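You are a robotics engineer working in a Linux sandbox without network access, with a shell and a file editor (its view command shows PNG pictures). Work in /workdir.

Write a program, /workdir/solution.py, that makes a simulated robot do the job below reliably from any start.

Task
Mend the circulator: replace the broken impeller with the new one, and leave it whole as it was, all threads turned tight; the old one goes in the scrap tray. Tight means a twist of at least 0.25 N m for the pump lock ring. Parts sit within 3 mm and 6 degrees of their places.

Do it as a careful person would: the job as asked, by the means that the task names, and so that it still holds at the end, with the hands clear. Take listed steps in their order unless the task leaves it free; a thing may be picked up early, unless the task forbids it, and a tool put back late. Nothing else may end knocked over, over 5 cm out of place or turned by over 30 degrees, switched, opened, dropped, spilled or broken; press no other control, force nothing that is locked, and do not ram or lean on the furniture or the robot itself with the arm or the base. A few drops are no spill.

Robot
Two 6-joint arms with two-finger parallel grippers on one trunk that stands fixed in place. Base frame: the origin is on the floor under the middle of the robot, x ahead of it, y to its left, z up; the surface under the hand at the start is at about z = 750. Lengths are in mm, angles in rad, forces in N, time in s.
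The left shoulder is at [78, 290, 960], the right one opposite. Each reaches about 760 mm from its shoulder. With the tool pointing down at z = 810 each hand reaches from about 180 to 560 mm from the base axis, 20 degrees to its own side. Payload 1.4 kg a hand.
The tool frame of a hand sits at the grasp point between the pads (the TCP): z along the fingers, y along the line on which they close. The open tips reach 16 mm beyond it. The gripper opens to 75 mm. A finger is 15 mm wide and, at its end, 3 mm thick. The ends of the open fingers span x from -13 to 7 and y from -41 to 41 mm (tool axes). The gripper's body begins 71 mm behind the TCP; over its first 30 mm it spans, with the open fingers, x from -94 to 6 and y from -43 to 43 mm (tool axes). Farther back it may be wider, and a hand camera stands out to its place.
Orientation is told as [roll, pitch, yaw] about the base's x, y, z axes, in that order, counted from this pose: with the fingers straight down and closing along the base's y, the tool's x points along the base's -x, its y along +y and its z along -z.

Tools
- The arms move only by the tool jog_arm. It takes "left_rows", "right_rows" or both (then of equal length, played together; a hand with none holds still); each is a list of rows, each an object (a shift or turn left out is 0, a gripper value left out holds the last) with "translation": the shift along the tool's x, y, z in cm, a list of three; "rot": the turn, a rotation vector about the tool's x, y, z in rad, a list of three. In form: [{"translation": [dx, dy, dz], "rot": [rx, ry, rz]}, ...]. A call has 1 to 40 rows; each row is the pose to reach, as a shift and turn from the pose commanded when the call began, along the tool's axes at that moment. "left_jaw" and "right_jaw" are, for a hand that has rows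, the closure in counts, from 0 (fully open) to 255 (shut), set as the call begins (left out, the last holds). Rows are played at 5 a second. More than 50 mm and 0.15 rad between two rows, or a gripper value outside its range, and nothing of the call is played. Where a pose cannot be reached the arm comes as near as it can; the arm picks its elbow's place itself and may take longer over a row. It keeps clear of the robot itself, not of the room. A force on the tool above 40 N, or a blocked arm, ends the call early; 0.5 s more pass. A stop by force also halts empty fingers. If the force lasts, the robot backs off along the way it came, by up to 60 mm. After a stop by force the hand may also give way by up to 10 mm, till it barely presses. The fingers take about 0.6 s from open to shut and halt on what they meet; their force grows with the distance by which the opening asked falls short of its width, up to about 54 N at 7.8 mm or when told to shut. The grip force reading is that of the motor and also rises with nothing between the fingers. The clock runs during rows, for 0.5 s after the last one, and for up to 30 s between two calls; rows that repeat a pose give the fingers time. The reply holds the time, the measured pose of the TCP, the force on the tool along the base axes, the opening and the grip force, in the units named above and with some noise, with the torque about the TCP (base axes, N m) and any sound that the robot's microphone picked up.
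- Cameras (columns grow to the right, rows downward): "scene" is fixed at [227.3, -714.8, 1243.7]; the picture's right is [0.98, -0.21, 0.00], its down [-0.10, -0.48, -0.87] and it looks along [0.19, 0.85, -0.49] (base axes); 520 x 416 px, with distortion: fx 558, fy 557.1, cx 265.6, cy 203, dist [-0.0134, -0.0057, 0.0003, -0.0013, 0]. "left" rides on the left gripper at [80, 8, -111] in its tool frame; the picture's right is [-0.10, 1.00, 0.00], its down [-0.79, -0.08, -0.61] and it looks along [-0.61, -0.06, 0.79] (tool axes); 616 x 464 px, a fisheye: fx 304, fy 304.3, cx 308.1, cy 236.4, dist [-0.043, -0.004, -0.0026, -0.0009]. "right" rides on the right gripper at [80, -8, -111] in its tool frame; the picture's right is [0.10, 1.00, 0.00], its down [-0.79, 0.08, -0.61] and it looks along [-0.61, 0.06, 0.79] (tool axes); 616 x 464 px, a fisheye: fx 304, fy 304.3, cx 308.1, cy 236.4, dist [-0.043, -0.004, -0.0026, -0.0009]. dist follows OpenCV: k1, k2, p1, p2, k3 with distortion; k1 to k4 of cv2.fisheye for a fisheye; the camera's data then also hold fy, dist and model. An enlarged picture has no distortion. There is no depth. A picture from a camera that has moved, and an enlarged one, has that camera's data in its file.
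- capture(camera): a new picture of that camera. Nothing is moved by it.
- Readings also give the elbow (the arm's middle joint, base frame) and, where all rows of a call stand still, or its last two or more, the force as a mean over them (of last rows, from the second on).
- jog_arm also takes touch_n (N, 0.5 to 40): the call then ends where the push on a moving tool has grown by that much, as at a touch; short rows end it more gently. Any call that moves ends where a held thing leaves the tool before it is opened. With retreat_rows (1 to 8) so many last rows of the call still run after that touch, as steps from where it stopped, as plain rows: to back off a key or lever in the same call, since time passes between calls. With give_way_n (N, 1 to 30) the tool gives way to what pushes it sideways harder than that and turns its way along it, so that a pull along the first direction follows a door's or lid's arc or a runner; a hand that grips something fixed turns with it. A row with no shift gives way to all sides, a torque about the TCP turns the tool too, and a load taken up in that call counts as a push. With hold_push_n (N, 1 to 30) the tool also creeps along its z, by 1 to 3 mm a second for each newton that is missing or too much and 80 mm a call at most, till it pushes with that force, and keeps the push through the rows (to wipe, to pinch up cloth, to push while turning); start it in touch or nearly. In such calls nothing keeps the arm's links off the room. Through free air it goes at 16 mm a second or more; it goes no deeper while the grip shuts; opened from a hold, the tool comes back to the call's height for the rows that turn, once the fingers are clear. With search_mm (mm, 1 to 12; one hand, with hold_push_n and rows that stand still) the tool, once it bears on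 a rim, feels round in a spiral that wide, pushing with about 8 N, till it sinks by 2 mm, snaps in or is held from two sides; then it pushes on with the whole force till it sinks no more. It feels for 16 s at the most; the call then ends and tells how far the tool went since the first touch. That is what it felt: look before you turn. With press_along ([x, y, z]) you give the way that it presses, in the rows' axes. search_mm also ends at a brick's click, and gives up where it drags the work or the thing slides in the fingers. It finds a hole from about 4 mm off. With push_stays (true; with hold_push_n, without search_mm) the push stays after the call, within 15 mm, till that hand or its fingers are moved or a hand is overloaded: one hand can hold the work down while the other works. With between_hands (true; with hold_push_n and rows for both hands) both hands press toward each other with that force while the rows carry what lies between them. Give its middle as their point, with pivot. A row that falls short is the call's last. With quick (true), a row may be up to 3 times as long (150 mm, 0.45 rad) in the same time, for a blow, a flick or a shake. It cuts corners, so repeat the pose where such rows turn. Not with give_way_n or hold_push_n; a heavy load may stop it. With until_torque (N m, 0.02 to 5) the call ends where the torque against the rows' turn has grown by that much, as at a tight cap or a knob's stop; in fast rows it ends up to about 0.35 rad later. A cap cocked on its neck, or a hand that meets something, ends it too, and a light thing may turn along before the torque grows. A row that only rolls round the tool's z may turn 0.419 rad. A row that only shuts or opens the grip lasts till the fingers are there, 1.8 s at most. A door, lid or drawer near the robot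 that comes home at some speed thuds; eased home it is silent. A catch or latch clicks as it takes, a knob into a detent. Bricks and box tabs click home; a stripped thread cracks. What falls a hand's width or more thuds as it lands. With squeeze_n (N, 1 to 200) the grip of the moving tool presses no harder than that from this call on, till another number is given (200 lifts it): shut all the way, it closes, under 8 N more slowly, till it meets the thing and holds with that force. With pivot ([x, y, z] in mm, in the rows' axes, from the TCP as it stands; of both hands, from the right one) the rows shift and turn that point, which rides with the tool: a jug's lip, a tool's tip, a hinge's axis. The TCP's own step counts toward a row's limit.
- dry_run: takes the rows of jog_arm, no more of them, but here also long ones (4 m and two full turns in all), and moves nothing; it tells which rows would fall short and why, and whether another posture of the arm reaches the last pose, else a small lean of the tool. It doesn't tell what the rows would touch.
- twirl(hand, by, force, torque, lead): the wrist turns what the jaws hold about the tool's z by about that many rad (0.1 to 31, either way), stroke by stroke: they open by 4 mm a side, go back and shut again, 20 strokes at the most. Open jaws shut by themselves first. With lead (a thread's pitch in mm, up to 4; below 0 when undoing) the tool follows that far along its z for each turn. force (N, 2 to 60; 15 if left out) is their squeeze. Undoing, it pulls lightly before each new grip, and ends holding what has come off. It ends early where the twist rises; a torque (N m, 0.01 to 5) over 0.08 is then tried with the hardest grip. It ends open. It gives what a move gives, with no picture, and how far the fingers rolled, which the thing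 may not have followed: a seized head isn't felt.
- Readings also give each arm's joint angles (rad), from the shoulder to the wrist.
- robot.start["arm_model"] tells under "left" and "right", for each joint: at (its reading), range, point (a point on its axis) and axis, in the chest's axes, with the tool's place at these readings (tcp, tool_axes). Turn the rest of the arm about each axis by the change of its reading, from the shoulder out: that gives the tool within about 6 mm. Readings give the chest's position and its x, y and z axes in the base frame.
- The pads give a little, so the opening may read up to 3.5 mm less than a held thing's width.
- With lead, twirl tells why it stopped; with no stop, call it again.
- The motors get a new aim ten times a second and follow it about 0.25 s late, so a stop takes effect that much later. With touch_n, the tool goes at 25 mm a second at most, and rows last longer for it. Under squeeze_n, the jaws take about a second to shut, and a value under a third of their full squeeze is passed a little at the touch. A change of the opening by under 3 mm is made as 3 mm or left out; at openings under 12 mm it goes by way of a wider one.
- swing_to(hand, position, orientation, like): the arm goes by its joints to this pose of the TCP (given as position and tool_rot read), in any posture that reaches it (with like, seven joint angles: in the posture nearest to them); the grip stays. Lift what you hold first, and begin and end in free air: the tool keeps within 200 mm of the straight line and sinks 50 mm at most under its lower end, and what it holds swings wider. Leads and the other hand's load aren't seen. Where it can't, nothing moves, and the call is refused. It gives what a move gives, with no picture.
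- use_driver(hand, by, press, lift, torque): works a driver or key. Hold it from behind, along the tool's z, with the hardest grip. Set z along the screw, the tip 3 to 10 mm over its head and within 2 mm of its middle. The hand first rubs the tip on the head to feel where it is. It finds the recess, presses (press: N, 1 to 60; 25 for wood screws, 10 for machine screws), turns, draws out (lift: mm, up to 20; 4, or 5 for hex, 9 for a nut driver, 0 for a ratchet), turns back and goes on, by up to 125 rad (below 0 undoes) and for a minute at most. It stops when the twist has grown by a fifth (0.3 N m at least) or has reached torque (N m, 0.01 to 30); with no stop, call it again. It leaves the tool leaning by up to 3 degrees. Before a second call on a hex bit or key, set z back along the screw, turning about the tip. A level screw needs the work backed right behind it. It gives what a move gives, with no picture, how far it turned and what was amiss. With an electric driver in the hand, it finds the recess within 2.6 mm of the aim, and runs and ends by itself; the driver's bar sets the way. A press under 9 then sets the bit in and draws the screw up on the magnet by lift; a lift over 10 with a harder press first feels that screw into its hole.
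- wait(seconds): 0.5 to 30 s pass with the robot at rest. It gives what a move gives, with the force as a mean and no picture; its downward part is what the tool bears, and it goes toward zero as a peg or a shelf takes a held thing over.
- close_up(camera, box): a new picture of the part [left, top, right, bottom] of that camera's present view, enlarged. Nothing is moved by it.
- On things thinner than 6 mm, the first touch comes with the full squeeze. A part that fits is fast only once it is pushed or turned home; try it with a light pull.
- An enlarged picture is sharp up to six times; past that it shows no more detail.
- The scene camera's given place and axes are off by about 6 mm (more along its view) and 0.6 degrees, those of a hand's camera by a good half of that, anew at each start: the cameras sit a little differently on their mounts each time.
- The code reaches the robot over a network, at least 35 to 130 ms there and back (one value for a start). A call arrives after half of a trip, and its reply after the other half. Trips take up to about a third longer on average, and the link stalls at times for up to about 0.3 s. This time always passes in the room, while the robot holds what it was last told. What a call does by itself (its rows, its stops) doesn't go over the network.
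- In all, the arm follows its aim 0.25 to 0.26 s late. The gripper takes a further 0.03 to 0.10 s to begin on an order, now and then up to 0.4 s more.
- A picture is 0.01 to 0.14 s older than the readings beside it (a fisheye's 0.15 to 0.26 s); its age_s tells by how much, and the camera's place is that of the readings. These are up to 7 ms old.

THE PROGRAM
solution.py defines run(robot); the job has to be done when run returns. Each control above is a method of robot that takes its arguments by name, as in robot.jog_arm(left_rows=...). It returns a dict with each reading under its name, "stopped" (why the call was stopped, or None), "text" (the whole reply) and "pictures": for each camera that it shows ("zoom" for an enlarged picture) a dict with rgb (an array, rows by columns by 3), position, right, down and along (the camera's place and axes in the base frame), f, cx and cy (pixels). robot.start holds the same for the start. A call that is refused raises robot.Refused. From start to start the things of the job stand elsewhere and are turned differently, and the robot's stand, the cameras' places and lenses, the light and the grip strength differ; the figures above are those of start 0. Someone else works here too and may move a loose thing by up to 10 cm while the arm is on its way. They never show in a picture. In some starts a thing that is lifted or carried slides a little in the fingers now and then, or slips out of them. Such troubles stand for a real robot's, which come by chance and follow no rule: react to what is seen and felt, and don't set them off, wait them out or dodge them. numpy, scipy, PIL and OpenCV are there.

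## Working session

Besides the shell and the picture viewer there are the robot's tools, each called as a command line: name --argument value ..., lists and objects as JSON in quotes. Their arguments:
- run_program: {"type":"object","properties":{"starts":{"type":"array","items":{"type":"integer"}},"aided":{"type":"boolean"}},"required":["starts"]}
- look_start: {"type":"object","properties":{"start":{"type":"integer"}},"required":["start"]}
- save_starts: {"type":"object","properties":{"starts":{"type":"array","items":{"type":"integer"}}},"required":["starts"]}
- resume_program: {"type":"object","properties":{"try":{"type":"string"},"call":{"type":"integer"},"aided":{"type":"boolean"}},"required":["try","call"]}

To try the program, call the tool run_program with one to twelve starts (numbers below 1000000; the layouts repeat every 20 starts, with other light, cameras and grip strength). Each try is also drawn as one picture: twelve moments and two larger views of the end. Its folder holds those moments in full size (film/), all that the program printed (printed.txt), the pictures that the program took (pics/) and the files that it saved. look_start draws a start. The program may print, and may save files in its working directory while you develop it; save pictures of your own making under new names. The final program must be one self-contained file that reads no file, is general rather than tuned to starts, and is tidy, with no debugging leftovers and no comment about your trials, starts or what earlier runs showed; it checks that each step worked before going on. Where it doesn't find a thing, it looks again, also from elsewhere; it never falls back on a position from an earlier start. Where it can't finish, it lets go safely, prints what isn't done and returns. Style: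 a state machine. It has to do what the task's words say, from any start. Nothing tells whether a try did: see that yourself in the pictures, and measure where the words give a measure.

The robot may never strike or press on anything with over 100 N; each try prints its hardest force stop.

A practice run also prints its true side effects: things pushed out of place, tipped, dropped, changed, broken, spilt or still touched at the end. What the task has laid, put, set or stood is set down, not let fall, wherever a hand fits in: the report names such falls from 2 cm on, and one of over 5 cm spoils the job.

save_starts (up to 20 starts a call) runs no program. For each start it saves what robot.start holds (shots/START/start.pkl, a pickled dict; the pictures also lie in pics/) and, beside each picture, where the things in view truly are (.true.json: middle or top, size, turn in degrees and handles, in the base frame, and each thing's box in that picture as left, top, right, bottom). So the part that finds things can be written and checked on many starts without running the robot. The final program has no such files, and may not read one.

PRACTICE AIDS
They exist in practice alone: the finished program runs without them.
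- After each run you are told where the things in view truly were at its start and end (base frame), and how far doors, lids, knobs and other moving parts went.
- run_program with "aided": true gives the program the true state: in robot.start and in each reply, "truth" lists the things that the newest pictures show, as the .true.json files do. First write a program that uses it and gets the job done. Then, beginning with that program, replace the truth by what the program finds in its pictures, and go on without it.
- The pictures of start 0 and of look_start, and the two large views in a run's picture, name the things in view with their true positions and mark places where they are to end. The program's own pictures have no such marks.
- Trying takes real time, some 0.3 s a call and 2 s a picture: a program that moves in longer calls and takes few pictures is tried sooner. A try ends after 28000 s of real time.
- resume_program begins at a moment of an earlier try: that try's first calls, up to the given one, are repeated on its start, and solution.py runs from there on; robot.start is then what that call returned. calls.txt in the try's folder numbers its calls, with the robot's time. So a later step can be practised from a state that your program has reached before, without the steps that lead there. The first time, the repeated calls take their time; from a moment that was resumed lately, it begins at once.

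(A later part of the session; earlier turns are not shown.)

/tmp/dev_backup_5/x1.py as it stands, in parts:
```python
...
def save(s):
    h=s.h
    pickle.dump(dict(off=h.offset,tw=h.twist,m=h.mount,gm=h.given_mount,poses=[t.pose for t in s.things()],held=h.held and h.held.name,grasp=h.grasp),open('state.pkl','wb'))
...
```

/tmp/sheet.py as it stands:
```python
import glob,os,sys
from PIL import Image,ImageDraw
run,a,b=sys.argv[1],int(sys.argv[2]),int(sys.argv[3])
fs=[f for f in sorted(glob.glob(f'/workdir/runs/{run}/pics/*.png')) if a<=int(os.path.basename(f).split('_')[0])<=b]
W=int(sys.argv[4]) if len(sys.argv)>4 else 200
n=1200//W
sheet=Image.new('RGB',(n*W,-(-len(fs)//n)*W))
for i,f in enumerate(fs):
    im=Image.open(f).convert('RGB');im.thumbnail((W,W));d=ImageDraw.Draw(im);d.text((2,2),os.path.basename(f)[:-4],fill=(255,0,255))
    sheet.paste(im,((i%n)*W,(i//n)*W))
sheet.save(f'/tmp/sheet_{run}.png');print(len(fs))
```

run_program --starts '[148,149,150,151,152,153,154,155,156,157,159,163]' --aided false

```text
start 148: the program ran to its end; ended at 630 s after 382 calls; force stops 0; side effects: none; picture: runs/036_start148/film.png
truly, at the start (base frame, mm): circulator motor middle [393.0, 3.0, 792.0], turned -85.0 degrees; new impeller middle [465.0, 189.0, 772.0], turned -93.0 degrees; pump cover middle [393.0, 3.0, 841.0], turned -85.0 degrees; pump lock ring middle [393.0, 3.0, 828.0], turned -85.0 degrees; broken impeller middle [393.0, 3.0, 828.0], turned -85.0 degrees; scrap top [471.0, -189.0, 754.0], turned -105.0 degrees; impeller board middle [465.0, 189.0, 755.0], turned -93.0 degrees; scrap tray middle [471.0, -189.0, 764.0], turned -105.0 degrees; circulator leaflet middle [738.0, 107.0, 883.0], turned -94.0 degrees
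truly, at the end (base frame, mm): circulator motor middle [393.0, 3.0, 792.0], turned -85.0 degrees; new impeller middle [393.0, 3.0, 828.0], turned -94.0 degrees; pump cover middle [393.0, 3.0, 841.0], turned -81.0 degrees; pump lock ring middle [393.0, 3.0, 828.0], turned 118.0 degrees; broken impeller middle [473.0, -188.0, 768.0], turned -82.0 degrees; scrap top [471.0, -189.0, 754.0], turned -105.0 degrees; scrap tray middle [471.0, -189.0, 764.0], turned -105.0 degrees; impeller board middle [465.0, 189.0, 755.0], turned -93.0 degrees
PARK: the left hand was stopped: stopped in row 13 (left hand): the held thing left the tool; the commanded pose is now the measured one
The lock ring is turned to 0.62 N m.
The circulator has its new impeller and is tight; the old one is in the scrap tray.

start 149: the program ran to its end; ended at 694 s after 436 calls; force stops 0; side effects: none; picture: runs/036_start149/film.png
truly, at the start (base frame, mm): circulator motor middle [477.0, -56.0, 792.0], turned -75.0 degrees; new impeller middle [421.0, 129.0, 772.0], turned -90.0 degrees; pump cover middle [477.0, -56.0, 841.0], turned -75.0 degrees; pump lock ring middle [477.0, -56.0, 828.0], turned -75.0 degrees; scrap top [373.0, -228.0, 754.0], turned -90.0 degrees; scrap tray middle [373.0, -228.0, 764.0], turned -90.0 degrees; impeller board middle [421.0, 129.0, 755.0], turned -90.0 degrees
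truly, at the end (base frame, mm): circulator motor middle [477.0, -56.0, 792.0], turned -75.0 degrees; new impeller middle [477.0, -56.0, 828.0], turned -108.0 degrees; pump cover middle [477.0, -56.0, 841.0], turned -76.0 degrees; pump lock ring middle [477.0, -56.0, 828.0], turned 23.0 degrees; broken impeller middle [373.0, -230.0, 768.0], turned -75.0 degrees; scrap top [373.0, -228.0, 754.0], turned -90.0 degrees; scrap tray middle [373.0, -228.0, 764.0], turned -90.0 degrees; impeller board middle [421.0, 129.0, 755.0], turned -90.0 degrees
The lock ring is turned to 0.58 N m.
The circulator has its new impeller and is tight; the old one is in the scrap tray.

start 150: the program ran to its end; ended at 643 s after 370 calls; force stops 0; side effects: none; picture: runs/036_start150/film.png
truly, at the start (base frame, mm): circulator motor middle [358.0, 92.0, 792.0], turned -77.0 degrees; new impeller middle [398.0, 253.0, 772.0], turned 153.0 degrees; pump cover middle [358.0, 92.0, 841.0], turned -77.0 degrees; pump lock ring middle [358.0, 92.0, 828.0], turned -77.0 degrees; broken impeller middle [358.0, 92.0, 828.0], turned -77.0 degrees; scrap top [359.0, -96.0, 754.0], turned -86.0 degrees; scrap tray middle [359.0, -96.0, 764.0], turned -86.0 degrees; impeller board middle [421.0, 272.0, 755.0], turned -106.0 degrees; circulator leaflet middle [640.0, 117.0, 883.0], turned -88.0 degrees
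truly, at the end (base frame, mm): circulator motor middle [358.0, 92.0, 792.0], turned -78.0 degrees; new impeller middle [357.0, 92.0, 828.0], turned 152.0 degrees; pump cover middle [357.0, 92.0, 841.0], turned -83.0 degrees; pump lock ring middle [358.0, 92.0, 828.0], turned 18.0 degrees; broken impeller middle [362.0, -99.0, 768.0], turned -82.0 degrees; scrap top [359.0, -96.0, 754.0], turned -86.0 degrees; impeller board middle [421.0, 272.0, 755.0], turned -106.0 degrees; scrap tray middle [359.0, -96.0, 764.0], turned -86.0 degrees
The lock ring is turned to 0.69 N m.
The circulator has its new impeller and is tight; the old one is in the scrap tray.

start 151: the program ran to its end; ended at 713 s after 440 calls; force stops 0; side effects: none; picture: runs/036_start151/film.png
truly, at the start (base frame, mm): circulator motor middle [416.0, 9.0, 792.0], turned -76.0 degrees; new impeller middle [470.0, 211.0, 772.0], turned -88.0 degrees; pump cover middle [416.0, 9.0, 841.0], turned -76.0 degrees; pump lock ring middle [416.0, 9.0, 828.0], turned -76.0 degrees; scrap top [436.0, -190.0, 754.0], turned -94.0 degrees; impeller board middle [470.0, 211.0, 755.0], turned -88.0 degrees; scrap tray middle [436.0, -190.0, 764.0], turned -94.0 degrees; circulator leaflet middle [685.0, 68.0, 883.0], turned -84.0 degrees
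truly, at the end (base frame, mm): circulator motor middle [416.0, 9.0, 792.0], turned -76.0 degrees; new impeller middle [415.0, 10.0, 828.0], turned -88.0 degrees; pump cover middle [415.0, 9.0, 841.0], turned -77.0 degrees; pump lock ring middle [416.0, 9.0, 828.0], turned 88.0 degrees; broken impeller middle [441.0, -193.0, 768.0], turned -76.0 degrees; scrap top [436.0, -190.0, 754.0], turned -94.0 degrees; scrap tray middle [436.0, -190.0, 764.0], turned -94.0 degrees; impeller board middle [470.0, 211.0, 755.0], turned -88.0 degrees
The lock ring is turned to 0.63 N m.
The circulator has its new impeller and is tight; the old one is in the scrap tray.

start 152: the program ran to its end; ended at 643 s after 379 calls; force stops 0; side effects: none; picture: runs/036_start152/film.png
truly, at the start (base frame, mm): circulator motor middle [355.0, 6.0, 792.0], turned -70.0 degrees; new impeller middle [420.0, 165.0, 772.0], turned -90.0 degrees; pump cover middle [355.0, 6.0, 841.0], turned -70.0 degrees; pump lock ring middle [355.0, 6.0, 828.0], turned -70.0 degrees; broken impeller middle [355.0, 6.0, 828.0], turned -70.0 degrees; scrap top [380.0, -186.0, 754.0], turned -94.0 degrees; scrap tray middle [380.0, -186.0, 764.0], turned -94.0 degrees; impeller board middle [420.0, 165.0, 755.0], turned -90.0 degrees; circulator leaflet middle [625.0, 26.0, 883.0], turned -82.0 degrees
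truly, at the end (base frame, mm): circulator motor middle [355.0, 6.0, 792.0], turned -70.0 degrees; new impeller middle [354.0, 6.0, 828.0], turned -90.0 degrees; pump cover middle [355.0, 7.0, 841.0], turned -71.0 degrees; pump lock ring middle [355.0, 6.0, 828.0], turned 72.0 degrees; broken impeller middle [381.0, -185.0, 768.0], turned -70.0 degrees; scrap top [380.0, -186.0, 754.0], turned -94.0 degrees; scrap tray middle [380.0, -186.0, 764.0], turned -94.0 degrees; impeller board middle [420.0, 165.0, 755.0], turned -90.0 degrees
The lock ring is turned to 0.66 N m.
The circulator has its new impeller and is tight; the old one is in the scrap tray.

start 153: the program ran to its end; ended at 664 s after 413 calls; force stops 0; side effects: none; picture: runs/036_start153/film.png
truly, at the start (base frame, mm): circulator motor middle [437.0, 40.0, 792.0], turned -94.0 degrees; new impeller middle [437.0, 243.0, 772.0], turned -162.0 degrees; pump cover middle [437.0, 40.0, 841.0], turned -94.0 degrees; pump lock ring middle [437.0, 40.0, 828.0], turned -94.0 degrees; scrap top [441.0, -134.0, 754.0], turned -85.0 degrees; impeller board middle [425.0, 226.0, 755.0], turned -83.0 degrees; scrap tray middle [441.0, -134.0, 764.0], turned -85.0 degrees; circulator leaflet middle [680.0, 71.0, 883.0], turned -84.0 degrees
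truly, at the end (base frame, mm): circulator motor middle [437.0, 39.0, 792.0], turned -94.0 degrees; pump cover middle [438.0, 39.0, 841.0], turned -107.0 degrees; pump lock ring middle [437.0, 39.0, 828.0], turned -4.0 degrees; broken impeller middle [442.0, -132.0, 768.0], turned -106.0 degrees; scrap top [441.0, -134.0, 754.0], turned -85.0 degrees; impeller board middle [425.0, 226.0, 755.0], turned -83.0 degrees; scrap tray middle [441.0, -134.0, 764.0], turned -85.0 degrees
The lock ring is turned to 0.72 N m.
The circulator has its new impeller and is tight; the old one is in the scrap tray.

start 154: the program ran to its end; ended at 620 s after 373 calls; force stops 0; side effects: none; picture: runs/036_start154/film.png
truly, at the start (base frame, mm): circulator motor middle [451.0, 65.0, 792.0], turned -86.0 degrees; new impeller middle [506.0, 193.0, 772.0], turned -164.0 degrees; pump cover middle [451.0, 65.0, 841.0], turned -86.0 degrees; pump lock ring middle [451.0, 65.0, 828.0], turned -86.0 degrees; broken impeller middle [451.0, 65.0, 828.0], turned -86.0 degrees; scrap top [459.0, -151.0, 754.0], turned -91.0 degrees; impeller board middle [520.0, 215.0, 755.0], turned -90.0 degrees; scrap tray middle [459.0, -151.0, 764.0], turned -91.0 degrees
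truly, at the end (base frame, mm): circulator motor middle [451.0, 65.0, 792.0], turned -86.0 degrees; new impeller middle [451.0, 65.0, 828.0], turned -142.0 degrees; pump cover middle [451.0, 65.0, 841.0], turned -86.0 degrees; pump lock ring middle [451.0, 65.0, 828.0], turned 2.0 degrees; broken impeller middle [471.0, -151.0, 768.0], turned -100.0 degrees; scrap top [459.0, -151.0, 754.0], turned -91.0 degrees; scrap tray middle [459.0, -151.0, 764.0], turned -91.0 degrees; impeller board middle [520.0, 215.0, 755.0], turned -90.0 degrees
truly, parts that move: pizza box lid flap turns from 90 (shut) to 0 (open) degrees: 0 at the start, 0 to 0 on the way, 0 at the end
The lock ring is turned to 0.59 N m.
The circulator has its new impeller and is tight; the old one is in the scrap tray.

start 155: the program ran to its end; ended at 634 s after 398 calls; force stops 0; side effects: none; picture: runs/036_start155/film.png
truly, at the start (base frame, mm): circulator motor middle [333.0, -15.0, 792.0], turned -93.0 degrees; new impeller middle [453.0, 146.0, 772.0], turned -35.0 degrees; pump cover middle [333.0, -15.0, 841.0], turned -93.0 degrees; pump lock ring middle [333.0, -15.0, 828.0], turned -93.0 degrees; scrap top [369.0, -198.0, 754.0], turned -92.0 degrees; scrap tray middle [369.0, -198.0, 764.0], turned -92.0 degrees; impeller board middle [430.0, 166.0, 755.0], turned -84.0 degrees; circulator leaflet middle [675.0, 13.0, 883.0], turned -95.0 degrees
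truly, at the end (base frame, mm): circulator motor middle [333.0, -15.0, 792.0], turned -93.0 degrees; pump cover middle [333.0, -15.0, 841.0], turned -93.0 degrees; pump lock ring middle [333.0, -15.0, 828.0], turned -4.0 degrees; broken impeller middle [370.0, -199.0, 768.0], turned -93.0 degrees; scrap top [369.0, -198.0, 754.0], turned -92.0 degrees; scrap tray middle [369.0, -198.0, 764.0], turned -92.0 degrees; impeller board middle [430.0, 166.0, 755.0], turned -84.0 degrees
The lock ring is turned to 0.62 N m.
The circulator has its new impeller and is tight; the old one is in the scrap tray.

start 156: the program ran to its end; ended at 644 s after 394 calls; force stops 0; side effects: none; picture: runs/036_start156/film.png
truly, at the start (base frame, mm): circulator motor middle [405.0, 20.0, 792.0], turned -94.0 degrees; new impeller middle [446.0, 217.0, 772.0], turned -110.0 degrees; pump cover middle [405.0, 20.0, 841.0], turned -94.0 degrees; pump lock ring middle [405.0, 20.0, 828.0], turned -94.0 degrees; scrap top [443.0, -176.0, 754.0], turned -109.0 degrees; scrap tray middle [443.0, -176.0, 764.0], turned -109.0 degrees; impeller board middle [461.0, 208.0, 755.0], turned -75.0 degrees
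truly, at the end (base frame, mm): circulator motor middle [405.0, 20.0, 792.0], turned -94.0 degrees; new impeller middle [406.0, 21.0, 828.0], turned -110.0 degrees; pump cover middle [406.0, 20.0, 841.0], turned -95.0 degrees; pump lock ring middle [405.0, 20.0, 828.0], turned 24.0 degrees; broken impeller middle [440.0, -176.0, 768.0], turned -94.0 degrees; scrap top [443.0, -176.0, 754.0], turned -109.0 degrees; scrap tray middle [443.0, -176.0, 764.0], turned -109.0 degrees; impeller board middle [461.0, 208.0, 755.0], turned -75.0 degrees
The lock ring is turned to 0.65 N m.
The circulator has its new impeller and is tight; the old one is in the scrap tray.

start 157: the program ran to its end; ended at 680 s after 438 calls; force stops 0; side effects: none; picture: runs/036_start157/film.png
truly, at the start (base frame, mm): circulator motor middle [448.0, -42.0, 792.0], turned -105.0 degrees; new impeller middle [396.0, 146.0, 772.0], turned 91.0 degrees; pump cover middle [448.0, -42.0, 841.0], turned -105.0 degrees; pump lock ring middle [448.0, -42.0, 828.0], turned -105.0 degrees; scrap top [358.0, -239.0, 754.0], turned -78.0 degrees; scrap tray middle [358.0, -239.0, 764.0], turned -78.0 degrees; impeller board middle [418.0, 140.0, 755.0], turned -82.0 degrees; circulator leaflet middle [648.0, 26.0, 883.0], turned -93.0 degrees
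truly, at the end (base frame, mm): circulator motor middle [448.0, -42.0, 792.0], turned -105.0 degrees; new impeller middle [448.0, -42.0, 828.0], turned 68.0 degrees; pump cover middle [448.0, -42.0, 841.0], turned -104.0 degrees; pump lock ring middle [448.0, -42.0, 828.0], turned -67.0 degrees; broken impeller middle [358.0, -236.0, 768.0], turned -105.0 degrees; scrap top [358.0, -239.0, 754.0], turned -78.0 degrees; scrap tray middle [358.0, -239.0, 764.0], turned -78.0 degrees; impeller board middle [418.0, 140.0, 755.0], turned -82.0 degrees
truly, parts that move: pizza box left lid wing turns from 90 (shut) to 0 (open) degrees: 0 at the start, 0 to 0 on the way, 0 at the end; pizza box left back ear turns from 90 (shut) to 0 (open) degrees: 0 at the start, 0 to 0 on the way, 0 at the end
The lock ring is turned to 0.56 N m.
The circulator has its new impeller and is tight; the old one is in the scrap tray.

start 159: the program ran to its end; ended at 667 s after 407 calls; force stops 0; side effects: none; picture: runs/036_start159/film.png
truly, at the start (base frame, mm): circulator motor middle [419.0, -45.0, 792.0], turned -64.0 degrees; new impeller middle [469.0, 102.0, 772.0], turned 84.0 degrees; pump cover middle [419.0, -45.0, 841.0], turned -64.0 degrees; pump lock ring middle [419.0, -45.0, 828.0], turned -64.0 degrees; broken impeller middle [419.0, -45.0, 828.0], turned -64.0 degrees; scrap top [459.0, -229.0, 754.0], turned -96.0 degrees; impeller board middle [463.0, 121.0, 755.0], turned -87.0 degrees; scrap tray middle [459.0, -229.0, 764.0], turned -96.0 degrees
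truly, at the end (base frame, mm): circulator motor middle [418.0, -45.0, 792.0], turned -66.0 degrees; new impeller middle [418.0, -45.0, 828.0], turned 69.0 degrees; pump cover middle [417.0, -44.0, 841.0], turned -61.0 degrees; pump lock ring middle [418.0, -45.0, 828.0], turned 78.0 degrees; broken impeller middle [460.0, -228.0, 768.0], turned -64.0 degrees; scrap top [459.0, -229.0, 754.0], turned -96.0 degrees; scrap tray middle [459.0, -229.0, 764.0], turned -96.0 degrees; impeller board middle [463.0, 121.0, 755.0], turned -87.0 degrees
The lock ring is turned to 0.55 N m.
The circulator has its new impeller and is tight; the old one is in the scrap tray.

start 163: the program ran to its end; ended at 669 s after 414 calls; force stops 0; side effects: none; picture: runs/036_start163/film.png
truly, at the start (base frame, mm): circulator motor middle [415.0, -14.0, 792.0], turned -83.0 degrees; new impeller middle [452.0, 173.0, 772.0], turned -102.0 degrees; pump cover middle [415.0, -14.0, 841.0], turned -83.0 degrees; pump lock ring middle [415.0, -14.0, 828.0], turned -83.0 degrees; scrap top [477.0, -192.0, 754.0], turned -89.0 degrees; impeller board middle [469.0, 170.0, 755.0], turned -91.0 degrees; scrap tray middle [477.0, -192.0, 764.0], turned -89.0 degrees; circulator leaflet middle [684.0, 131.0, 883.0], turned -83.0 degrees
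truly, at the end (base frame, mm): circulator motor middle [415.0, -14.0, 792.0], turned -83.0 degrees; new impeller middle [415.0, -14.0, 828.0], turned -103.0 degrees; pump cover middle [415.0, -14.0, 841.0], turned -77.0 degrees; pump lock ring middle [415.0, -14.0, 828.0], turned -53.0 degrees; broken impeller middle [481.0, -195.0, 768.0], turned -82.0 degrees; scrap top [477.0, -192.0, 754.0], turned -89.0 degrees; scrap tray middle [477.0, -192.0, 764.0], turned -89.0 degrees; impeller board middle [469.0, 170.0, 755.0], turned -91.0 degrees
truly, parts that move: pizza box lid flap turns from 90 (shut) to 0 (open) degrees: 0 at the start, 0 to 0 on the way, 0 at the end; pizza box lid turns from 90 (shut) to 0 (open) degrees: 0 at the start, 0 to 0 on the way, 0 at the end; pizza box left lid wing turns from 90 (shut) to 0 (open) degrees: 0 at the start, 0 to 0 on the way, 0 at the end
TAKE: the lock ring has moved
The lock ring is turned to 0.67 N m.
The circulator has its new impeller and is tight; the old one is in the scrap tray.
```

```bash
cd /workdir; cmp solution.py /tmp/solution_final_3.py && echo same; python3 /tmp/sheet.py 036_start148 95 175 200; python3 /tmp/sheet.py 036_start153 195 295 120; python3 /tmp/sheet.py 036_start155 195 295 120; python3 - <<'E'
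from PIL import Image
ims=[Image.open(f'/tmp/sheet_036_start{s}.png') for s in (153,155)]
o=Image.new('RGB',(1200,sum(i.height for i in ims)+10));y=0
for i in ims:o.paste(i,(0,y));y+=i.height+10
o.save('/tmp/sheet_153_155.png')
E
```

```text
same
14
32
32
```

View /tmp/sheet_036_start148.png

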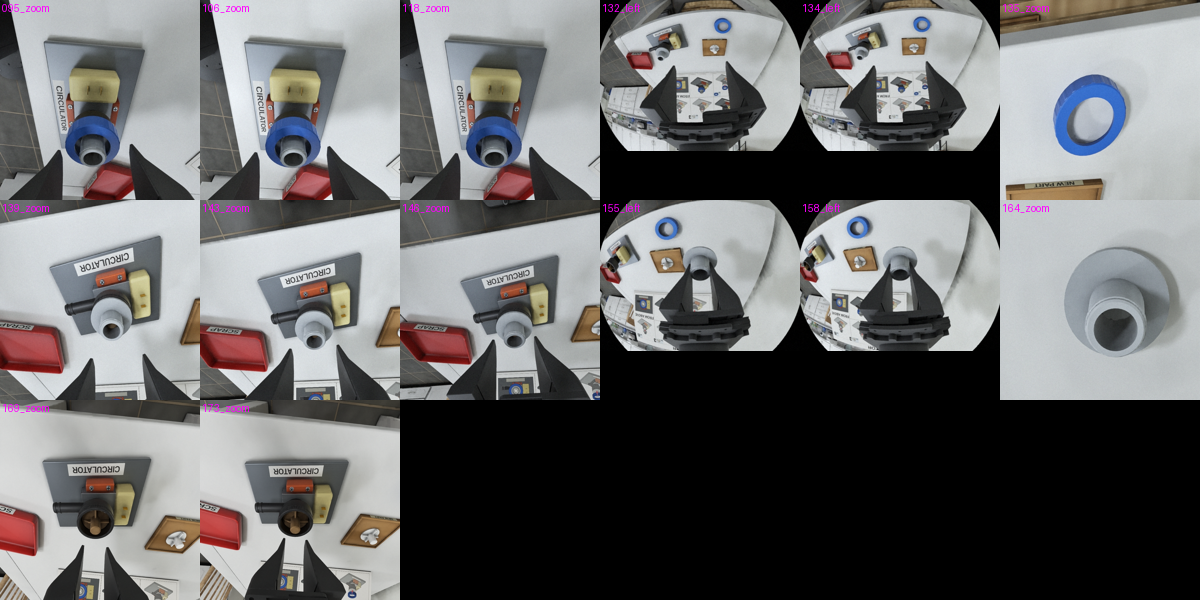

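View /tmp/sheet_153_155.png

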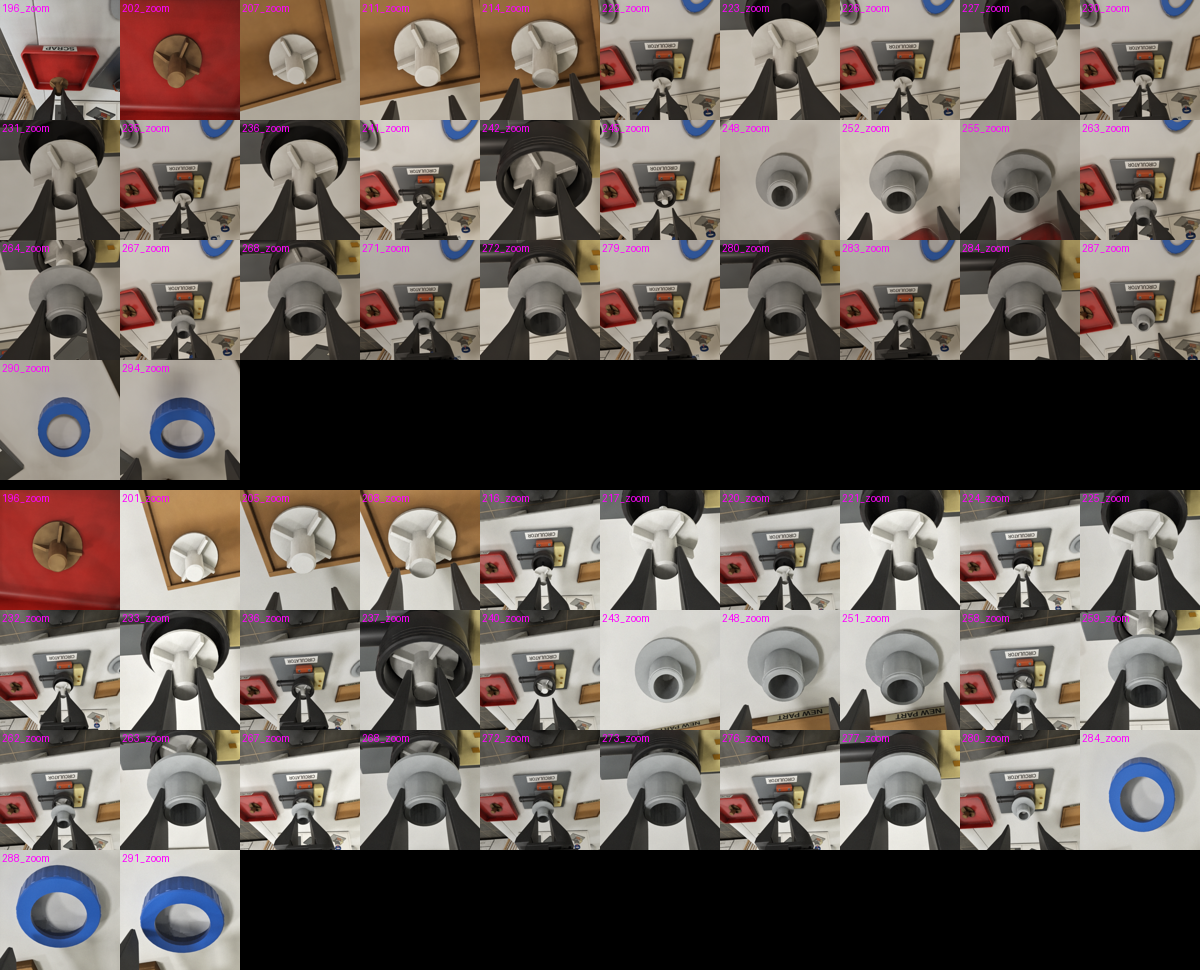

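run_program --starts '[158,160,161,162,164,165,166,167,168,170,171,183]' --aided false

```text
start 158: the program ran to its end; ended at 658 s after 379 calls; force stops 0; side effects: none; picture: runs/037_start158/film.png
truly, at the start (base frame, mm): circulator motor middle [384.0, 8.0, 792.0], turned -99.0 degrees; new impeller middle [489.0, 190.0, 772.0], turned 153.0 degrees; pump cover middle [384.0, 8.0, 841.0], turned -99.0 degrees; pump lock ring middle [384.0, 8.0, 828.0], turned -99.0 degrees; scrap top [417.0, -177.0, 754.0], turned -89.0 degrees; scrap tray middle [417.0, -177.0, 764.0], turned -89.0 degrees; impeller board middle [466.0, 178.0, 755.0], turned -95.0 degrees; circulator leaflet middle [663.0, 62.0, 883.0], turned -91.0 degrees
truly, at the end (base frame, mm): circulator motor middle [383.0, 7.0, 792.0], turned -98.0 degrees; new impeller middle [382.0, 8.0, 828.0], turned 149.0 degrees; pump cover middle [383.0, 8.0, 841.0], turned -98.0 degrees; pump lock ring middle [383.0, 7.0, 828.0], turned -52.0 degrees; broken impeller middle [419.0, -175.0, 768.0], turned -105.0 degrees; scrap top [417.0, -177.0, 754.0], turned -89.0 degrees; scrap tray middle [417.0, -177.0, 764.0], turned -89.0 degrees; impeller board middle [466.0, 178.0, 755.0], turned -95.0 degrees
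truly, parts that move: pizza box lid flap turns from 90 (shut) to 0 (open) degrees: 0 at the start, 0 to 0 on the way, 0 at the end; pizza box lid turns from 90 (shut) to 0 (open) degrees: 0 at the start, 0 to 0 on the way, 0 at the end; pizza box left lid wing turns from 90 (shut) to 0 (open) degrees: 0 at the start, 0 to 0 on the way, 0 at the end
TAKE: the new impeller has moved
The lock ring is turned to 0.70 N m.
The circulator has its new impeller and is tight; the old one is in the scrap tray.

start 160: the program ran to its end; ended at 716 s after 426 calls; force stops 0; side effects: none; picture: runs/037_start160/film.png
truly, at the start (base frame, mm): circulator motor middle [446.0, -18.0, 792.0], turned -93.0 degrees; new impeller middle [429.0, 208.0, 772.0], turned 146.0 degrees; pump cover middle [446.0, -18.0, 841.0], turned -93.0 degrees; pump lock ring middle [446.0, -18.0, 828.0], turned -93.0 degrees; scrap top [438.0, -187.0, 754.0], turned -84.0 degrees; impeller board middle [414.0, 181.0, 755.0], turned -79.0 degrees; scrap tray middle [438.0, -187.0, 764.0], turned -84.0 degrees; circulator leaflet middle [638.0, 35.0, 883.0], turned -85.0 degrees
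truly, at the end (base frame, mm): circulator motor middle [446.0, -18.0, 792.0], turned -93.0 degrees; new impeller middle [446.0, -18.0, 828.0], turned 140.0 degrees; pump cover middle [446.0, -18.0, 841.0], turned -99.0 degrees; pump lock ring middle [446.0, -18.0, 828.0], turned 11.0 degrees; broken impeller middle [440.0, -186.0, 768.0], turned -104.0 degrees; scrap top [438.0, -187.0, 754.0], turned -84.0 degrees; impeller board middle [414.0, 181.0, 755.0], turned -79.0 degrees; scrap tray middle [438.0, -187.0, 764.0], turned -84.0 degrees
The lock ring is turned to 0.67 N m.
The circulator has its new impeller and is tight; the old one is in the scrap tray.

start 161: the program ran to its end; ended at 691 s after 390 calls; force stops 0; side effects: none; picture: runs/037_start161/film.png
truly, at the start (base frame, mm): circulator motor middle [476.0, 116.0, 792.0], turned -83.0 degrees; new impeller middle [459.0, 281.0, 772.0], turned 75.0 degrees; pump cover middle [476.0, 116.0, 841.0], turned -83.0 degrees; pump lock ring middle [476.0, 116.0, 828.0], turned -83.0 degrees; scrap top [416.0, -70.0, 754.0], turned -90.0 degrees; scrap tray middle [416.0, -70.0, 764.0], turned -90.0 degrees; impeller board middle [472.0, 269.0, 755.0], turned -86.0 degrees; circulator leaflet middle [719.0, 166.0, 883.0], turned -94.0 degrees
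truly, at the end (base frame, mm): circulator motor middle [476.0, 116.0, 792.0], turned -83.0 degrees; pump cover middle [476.0, 116.0, 841.0], turned -78.0 degrees; pump lock ring middle [476.0, 116.0, 828.0], turned 27.0 degrees; broken impeller middle [425.0, -72.0, 768.0], turned -82.0 degrees; scrap top [416.0, -70.0, 754.0], turned -90.0 degrees; impeller board middle [472.0, 269.0, 755.0], turned -86.0 degrees; scrap tray middle [416.0, -70.0, 764.0], turned -90.0 degrees
truly, parts that move: pizza box lid flap turns from 90 (shut) to 0 (open) degrees: 0 at the start, 0 to 0 on the way, 0 at the end
TAKE: the lock ring has moved
The lock ring is turned to 0.67 N m.
The circulator has its new impeller and is tight; the old one is in the scrap tray.

start 162: the program ran to its end; ended at 667 s after 419 calls; force stops 0; side effects: none; picture: runs/037_start162/film.png
truly, at the start (base frame, mm): circulator motor middle [453.0, -13.0, 792.0], turned -97.0 degrees; new impeller middle [384.0, 154.0, 772.0], turned -23.0 degrees; pump cover middle [453.0, -13.0, 841.0], turned -97.0 degrees; pump lock ring middle [453.0, -13.0, 828.0], turned -97.0 degrees; scrap top [398.0, -193.0, 754.0], turned -80.0 degrees; scrap tray middle [398.0, -193.0, 764.0], turned -80.0 degrees; impeller board middle [369.0, 170.0, 755.0], turned -108.0 degrees; circulator leaflet middle [630.0, 10.0, 883.0], turned -90.0 degrees
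truly, at the end (base frame, mm): circulator motor middle [453.0, -13.0, 792.0], turned -97.0 degrees; new impeller middle [453.0, -13.0, 828.0], turned -59.0 degrees; pump cover middle [453.0, -13.0, 841.0], turned -98.0 degrees; pump lock ring middle [453.0, -13.0, 828.0], turned -54.0 degrees; broken impeller middle [400.0, -194.0, 768.0], turned -92.0 degrees; scrap top [398.0, -193.0, 754.0], turned -80.0 degrees; impeller board middle [369.0, 170.0, 755.0], turned -108.0 degrees; scrap tray middle [398.0, -193.0, 764.0], turned -80.0 degrees
truly, parts that move: pizza box left lid wing turns from 90 (shut) to 0 (open) degrees: 0 at the start, 0 to 0 on the way, 0 at the end; pizza box lid turns from 90 (shut) to 0 (open) degrees: 0 at the start, 0 to 0 on the way, 0 at the end; pizza box back wall turns from 90 (shut) to 0 (open) degrees: -0 at the start, -0 to -0 on the way, -0 at the end
The lock ring is turned to 0.57 N m.
The circulator has its new impeller and is tight; the old one is in the scrap tray.

start 164: the program ran to its end; ended at 680 s after 398 calls; force stops 0; side effects: none; picture: runs/037_start164/film.png
truly, at the start (base frame, mm): circulator motor middle [373.0, 4.0, 792.0], turned -97.0 degrees; new impeller middle [374.0, 192.0, 772.0], turned -93.0 degrees; pump cover middle [373.0, 4.0, 841.0], turned -97.0 degrees; pump lock ring middle [373.0, 4.0, 828.0], turned -97.0 degrees; scrap top [420.0, -193.0, 754.0], turned -83.0 degrees; impeller board middle [374.0, 192.0, 755.0], turned -93.0 degrees; scrap tray middle [420.0, -193.0, 764.0], turned -83.0 degrees; circulator leaflet middle [632.0, 66.0, 883.0], turned -88.0 degrees
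truly, at the end (base frame, mm): circulator motor middle [373.0, 3.0, 792.0], turned -97.0 degrees; new impeller middle [373.0, 3.0, 828.0], turned -94.0 degrees; pump cover middle [373.0, 3.0, 841.0], turned -98.0 degrees; pump lock ring middle [373.0, 3.0, 828.0], turned 32.0 degrees; broken impeller middle [423.0, -193.0, 768.0], turned -98.0 degrees; scrap top [420.0, -193.0, 754.0], turned -83.0 degrees; impeller board middle [374.0, 192.0, 755.0], turned -93.0 degrees; scrap tray middle [420.0, -193.0, 764.0], turned -83.0 degrees
The lock ring is turned to 0.67 N m.
The circulator has its new impeller and is tight; the old one is in the scrap tray.

start 165: the program ran to its end; ended at 771 s after 475 calls; force stops 0; side effects: none; picture: runs/037_start165/film.png
truly, at the start (base frame, mm): circulator motor middle [486.0, 34.0, 792.0], turned -87.0 degrees; new impeller middle [428.0, 236.0, 772.0], turned -77.0 degrees; pump cover middle [486.0, 34.0, 841.0], turned -87.0 degrees; pump lock ring middle [486.0, 34.0, 828.0], turned -87.0 degrees; scrap top [384.0, -154.0, 754.0], turned -89.0 degrees; scrap tray middle [384.0, -154.0, 764.0], turned -89.0 degrees; impeller board middle [428.0, 236.0, 755.0], turned -77.0 degrees; circulator leaflet middle [679.0, 73.0, 883.0], turned -93.0 degrees
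truly, at the end (base frame, mm): circulator motor middle [486.0, 34.0, 792.0], turned -87.0 degrees; pump cover middle [485.0, 34.0, 841.0], turned -94.0 degrees; pump lock ring middle [486.0, 34.0, 828.0], turned 39.0 degrees; broken impeller middle [385.0, -155.0, 768.0], turned -95.0 degrees; scrap top [384.0, -154.0, 754.0], turned -89.0 degrees; impeller board middle [428.0, 236.0, 755.0], turned -77.0 degrees; scrap tray middle [384.0, -154.0, 764.0], turned -89.0 degrees
TAKE: the lock ring has moved
The lock ring is turned to 0.62 N m.
The circulator has its new impeller and is tight; the old one is in the scrap tray.

start 166: the program ran to its end; ended at 710 s after 417 calls; force stops 0; side effects: none; picture: runs/037_start166/film.png
truly, at the start (base frame, mm): circulator motor middle [424.0, -1.0, 792.0], turned -97.0 degrees; new impeller middle [373.0, 179.0, 772.0], turned -132.0 degrees; pump cover middle [424.0, -1.0, 841.0], turned -97.0 degrees; pump lock ring middle [424.0, -1.0, 828.0], turned -97.0 degrees; scrap top [315.0, -186.0, 754.0], turned -82.0 degrees; scrap tray middle [315.0, -186.0, 764.0], turned -82.0 degrees; impeller board middle [362.0, 160.0, 755.0], turned -97.0 degrees; circulator leaflet middle [626.0, 55.0, 883.0], turned -89.0 degrees
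truly, at the end (base frame, mm): circulator motor middle [424.0, -1.0, 792.0], turned -97.0 degrees; new impeller middle [424.0, 0.0, 828.0], turned -126.0 degrees; pump cover middle [424.0, -1.0, 841.0], turned -126.0 degrees; pump lock ring middle [424.0, -1.0, 828.0], turned 143.0 degrees; broken impeller middle [316.0, -190.0, 768.0], turned -51.0 degrees; scrap top [315.0, -186.0, 754.0], turned -82.0 degrees; scrap tray middle [315.0, -186.0, 764.0], turned -82.0 degrees; impeller board middle [362.0, 160.0, 755.0], turned -97.0 degrees
truly, parts that move: pizza box left lid wing turns from 90 (shut) to 0 (open) degrees: 0 at the start, 0 to 0 on the way, 0 at the end; pizza box lid turns from 90 (shut) to 0 (open) degrees: 0 at the start, 0 to 0 on the way, 0 at the end; pizza box left back ear turns from 90 (shut) to 0 (open) degrees: 0 at the start, 0 to 0 on the way, 0 at the end
PARK: the right hand was stopped: stopped in row 7 (right hand): the held thing left the tool; the commanded pose is now the measured one
TAKE: the left hand was stopped: stopped in row 9 (left hand): the held thing left the tool; the commanded pose is now the measured one
The lock ring is turned to 0.55 N m.
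The circulator has its new impeller and is tight; the old one is in the scrap tray.

start 167: the program ran to its end; ended at 673 s after 382 calls; force stops 0; side effects: none; picture: runs/037_start167/film.png
truly, at the start (base frame, mm): circulator motor middle [387.0, 99.0, 792.0], turned -97.0 degrees; new impeller middle [425.0, 302.0, 772.0], turned -76.0 degrees; pump cover middle [387.0, 99.0, 841.0], turned -97.0 degrees; pump lock ring middle [387.0, 99.0, 828.0], turned -97.0 degrees; scrap top [401.0, -86.0, 754.0], turned -83.0 degrees; scrap tray middle [401.0, -86.0, 764.0], turned -83.0 degrees; impeller board middle [425.0, 302.0, 755.0], turned -76.0 degrees; circulator leaflet middle [645.0, 142.0, 883.0], turned -104.0 degrees
truly, at the end (base frame, mm): circulator motor middle [387.0, 98.0, 792.0], turned -97.0 degrees; new impeller middle [387.0, 98.0, 828.0], turned -76.0 degrees; pump cover middle [387.0, 98.0, 841.0], turned -106.0 degrees; pump lock ring middle [387.0, 98.0, 828.0], turned 34.0 degrees; broken impeller middle [407.0, -88.0, 768.0], turned -98.0 degrees; scrap top [401.0, -86.0, 754.0], turned -83.0 degrees; impeller board middle [425.0, 302.0, 755.0], turned -76.0 degrees; scrap tray middle [401.0, -86.0, 764.0], turned -83.0 degrees
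truly, parts that move: pizza box lid flap turns from 90 (shut) to 0 (open) degrees: 0 at the start, 0 to 0 on the way, 0 at the end; pizza box lid turns from 90 (shut) to 0 (open) degrees: 0 at the start, 0 to 0 on the way, 0 at the end; pizza box right lid wing turns from 90 (shut) to 0 (open) degrees: 0 at the start, 0 to 0 on the way, 0 at the end
The lock ring is turned to 0.65 N m.
The circulator has its new impeller and is tight; the old one is in the scrap tray.

start 168: the program ran to its end; ended at 663 s after 387 calls; force stops 0; side effects: none; picture: runs/037_start168/film.png
truly, at the start (base frame, mm): circulator motor middle [393.0, 3.0, 792.0], turned -85.0 degrees; new impeller middle [465.0, 189.0, 772.0], turned -93.0 degrees; pump cover middle [393.0, 3.0, 841.0], turned -85.0 degrees; pump lock ring middle [393.0, 3.0, 828.0], turned -85.0 degrees; broken impeller middle [393.0, 3.0, 828.0], turned -85.0 degrees; scrap top [471.0, -189.0, 754.0], turned -105.0 degrees; scrap tray middle [471.0, -189.0, 764.0], turned -105.0 degrees; impeller board middle [465.0, 189.0, 755.0], turned -93.0 degrees
truly, at the end (base frame, mm): circulator motor middle [393.0, 2.0, 792.0], turned -84.0 degrees; new impeller middle [393.0, 2.0, 828.0], turned -94.0 degrees; pump cover middle [392.0, 2.0, 841.0], turned -83.0 degrees; pump lock ring middle [393.0, 2.0, 828.0], turned 104.0 degrees; broken impeller middle [473.0, -189.0, 768.0], turned -83.0 degrees; scrap top [471.0, -189.0, 754.0], turned -105.0 degrees; scrap tray middle [471.0, -189.0, 764.0], turned -105.0 degrees; impeller board middle [465.0, 189.0, 755.0], turned -93.0 degrees
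The lock ring is turned to 0.61 N m.
The circulator has its new impeller and is tight; the old one is in the scrap tray.

start 170: the program ran to its end; ended at 632 s after 374 calls; force stops 0; side effects: none; picture: runs/037_start170/film.png
truly, at the start (base frame, mm): circulator motor middle [358.0, 92.0, 792.0], turned -77.0 degrees; new impeller middle [398.0, 253.0, 772.0], turned 153.0 degrees; pump cover middle [358.0, 92.0, 841.0], turned -77.0 degrees; pump lock ring middle [358.0, 92.0, 828.0], turned -77.0 degrees; scrap top [359.0, -96.0, 754.0], turned -86.0 degrees; scrap tray middle [359.0, -96.0, 764.0], turned -86.0 degrees; impeller board middle [421.0, 272.0, 755.0], turned -106.0 degrees; circulator leaflet middle [640.0, 117.0, 883.0], turned -88.0 degrees
truly, at the end (base frame, mm): circulator motor middle [358.0, 92.0, 792.0], turned -77.0 degrees; new impeller middle [358.0, 92.0, 828.0], turned 152.0 degrees; pump cover middle [358.0, 92.0, 841.0], turned 38.0 degrees; pump lock ring middle [358.0, 92.0, 828.0], turned 19.0 degrees; broken impeller middle [360.0, -97.0, 768.0], turned -82.0 degrees; scrap top [359.0, -96.0, 754.0], turned -86.0 degrees; impeller board middle [421.0, 272.0, 755.0], turned -106.0 degrees; scrap tray middle [359.0, -96.0, 764.0], turned -86.0 degrees
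truly, parts that move: pizza box left lid wing turns from 90 (shut) to 0 (open) degrees: 0 at the start, 0 to 0 on the way, 0 at the end
The lock ring is turned to 0.56 N m.
The circulator has its new impeller and is tight; the old one is in the scrap tray.

start 171: the program ran to its end; ended at 672 s after 395 calls; force stops 0; side effects: none; picture: runs/037_start171/film.png
truly, at the start (base frame, mm): circulator motor middle [416.0, 9.0, 792.0], turned -76.0 degrees; new impeller middle [470.0, 211.0, 772.0], turned -88.0 degrees; pump cover middle [416.0, 9.0, 841.0], turned -76.0 degrees; pump lock ring middle [416.0, 9.0, 828.0], turned -76.0 degrees; scrap top [436.0, -190.0, 754.0], turned -94.0 degrees; scrap tray middle [436.0, -190.0, 764.0], turned -94.0 degrees; impeller board middle [470.0, 211.0, 755.0], turned -88.0 degrees; circulator leaflet middle [685.0, 68.0, 883.0], turned -84.0 degrees
truly, at the end (base frame, mm): circulator motor middle [415.0, 8.0, 792.0], turned -75.0 degrees; new impeller middle [415.0, 9.0, 828.0], turned -88.0 degrees; pump cover middle [415.0, 9.0, 841.0], turned -75.0 degrees; pump lock ring middle [415.0, 8.0, 828.0], turned 13.0 degrees; broken impeller middle [440.0, -191.0, 768.0], turned -74.0 degrees; scrap top [436.0, -190.0, 754.0], turned -94.0 degrees; scrap tray middle [436.0, -190.0, 764.0], turned -94.0 degrees; impeller board middle [470.0, 211.0, 755.0], turned -88.0 degrees
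truly, parts that move: pizza box lid flap turns from 90 (shut) to 0 (open) degrees: 0 at the start, 0 to 0 on the way, 0 at the end
The lock ring is turned to 0.61 N m.
The circulator has its new impeller and is tight; the old one is in the scrap tray.

start 183: the program ran to its end; ended at 656 s after 380 calls; force stops 0; side effects: none; picture: runs/037_start183/film.png
truly, at the start (base frame, mm): circulator motor middle [415.0, -14.0, 792.0], turned -83.0 degrees; new impeller middle [452.0, 173.0, 772.0], turned -102.0 degrees; pump cover middle [415.0, -14.0, 841.0], turned -83.0 degrees; pump lock ring middle [415.0, -14.0, 828.0], turned -83.0 degrees; scrap top [477.0, -192.0, 754.0], turned -89.0 degrees; impeller board middle [469.0, 170.0, 755.0], turned -91.0 degrees; scrap tray middle [477.0, -192.0, 764.0], turned -89.0 degrees; circulator leaflet middle [684.0, 131.0, 883.0], turned -83.0 degrees
truly, at the end (base frame, mm): circulator motor middle [414.0, -14.0, 792.0], turned -83.0 degrees; new impeller middle [415.0, -13.0, 828.0], turned -103.0 degrees; pump cover middle [415.0, -14.0, 841.0], turned -74.0 degrees; pump lock ring middle [414.0, -14.0, 828.0], turned -36.0 degrees; broken impeller middle [482.0, -194.0, 768.0], turned -82.0 degrees; scrap top [477.0, -192.0, 754.0], turned -89.0 degrees; scrap tray middle [477.0, -192.0, 764.0], turned -89.0 degrees; impeller board middle [469.0, 170.0, 755.0], turned -91.0 degrees
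The lock ring is turned to 0.60 N m.
The circulator has its new impeller and is tight; the old one is in the scrap tray.
```

```bash
cd /workdir; cmp solution.py /tmp/solution_final_3.py && echo same; python3 /tmp/sheet.py 037_start166 100 345 120; python3 /tmp/sheet.py 037_start161 195 255 120; python3 /tmp/sheet.py 037_start165 235 300 120; python3 /tmp/sheet.py 037_start170 112 270 120; python3 - <<'E'
from PIL import Image
ims=[Image.open(f'/tmp/sheet_037_start{s}.png') for s in (161,165,170)]
o=Image.new('RGB',(1200,sum(i.height+20 for i in ims)),'white');y=0
for i in ims:o.paste(i,(0,y));y+=i.height+20
o.save('/tmp/sheet_three.png')
E
```

```text
same
65
17
21
44
```

View /tmp/sheet_037_start166.png

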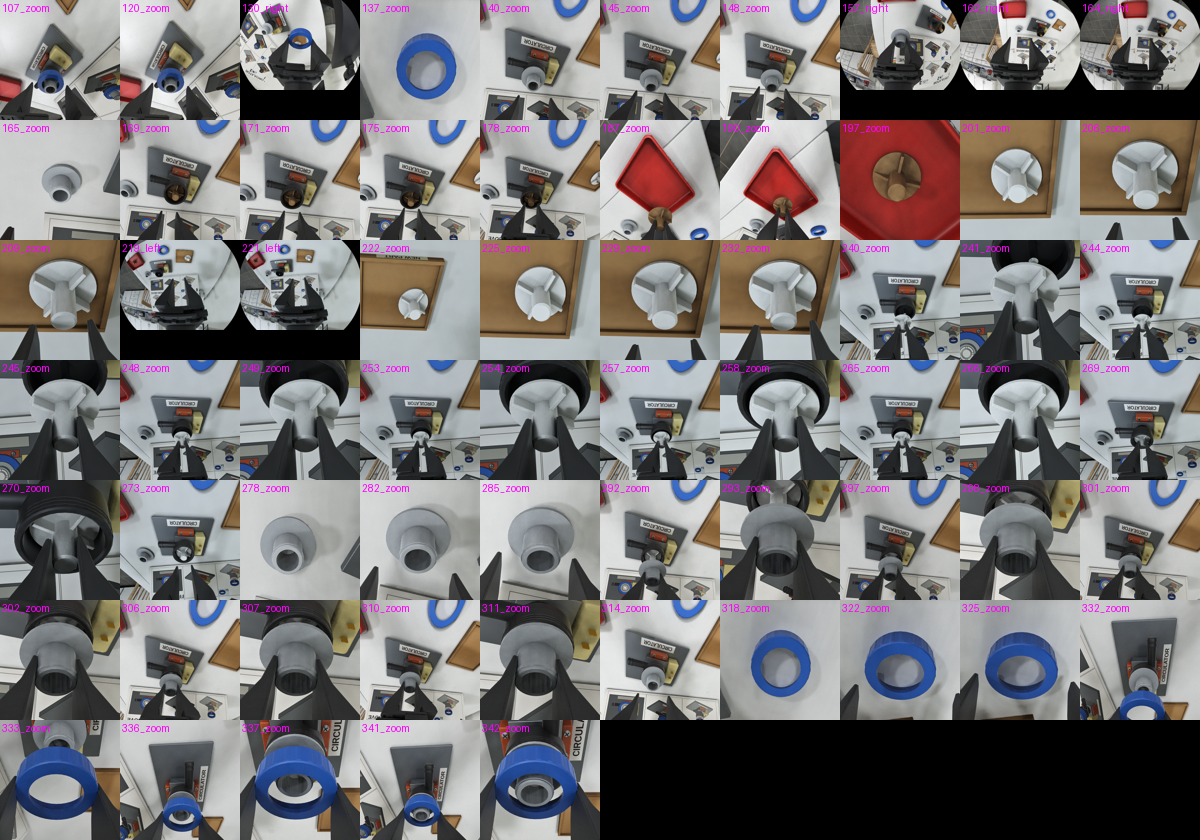

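View /tmp/sheet_three.png

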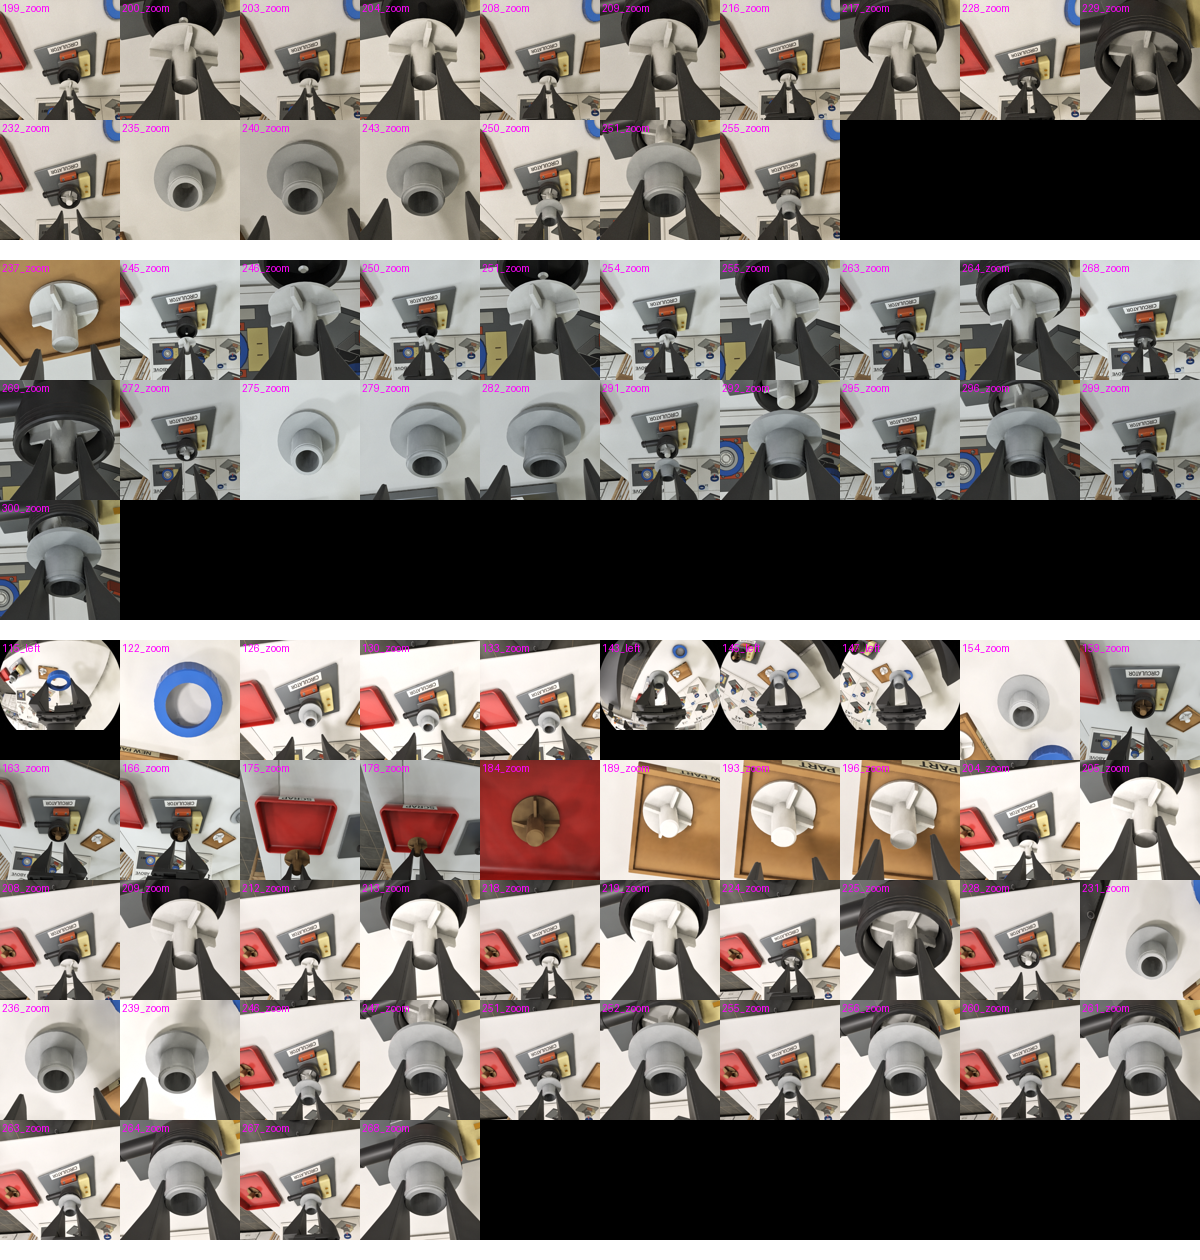

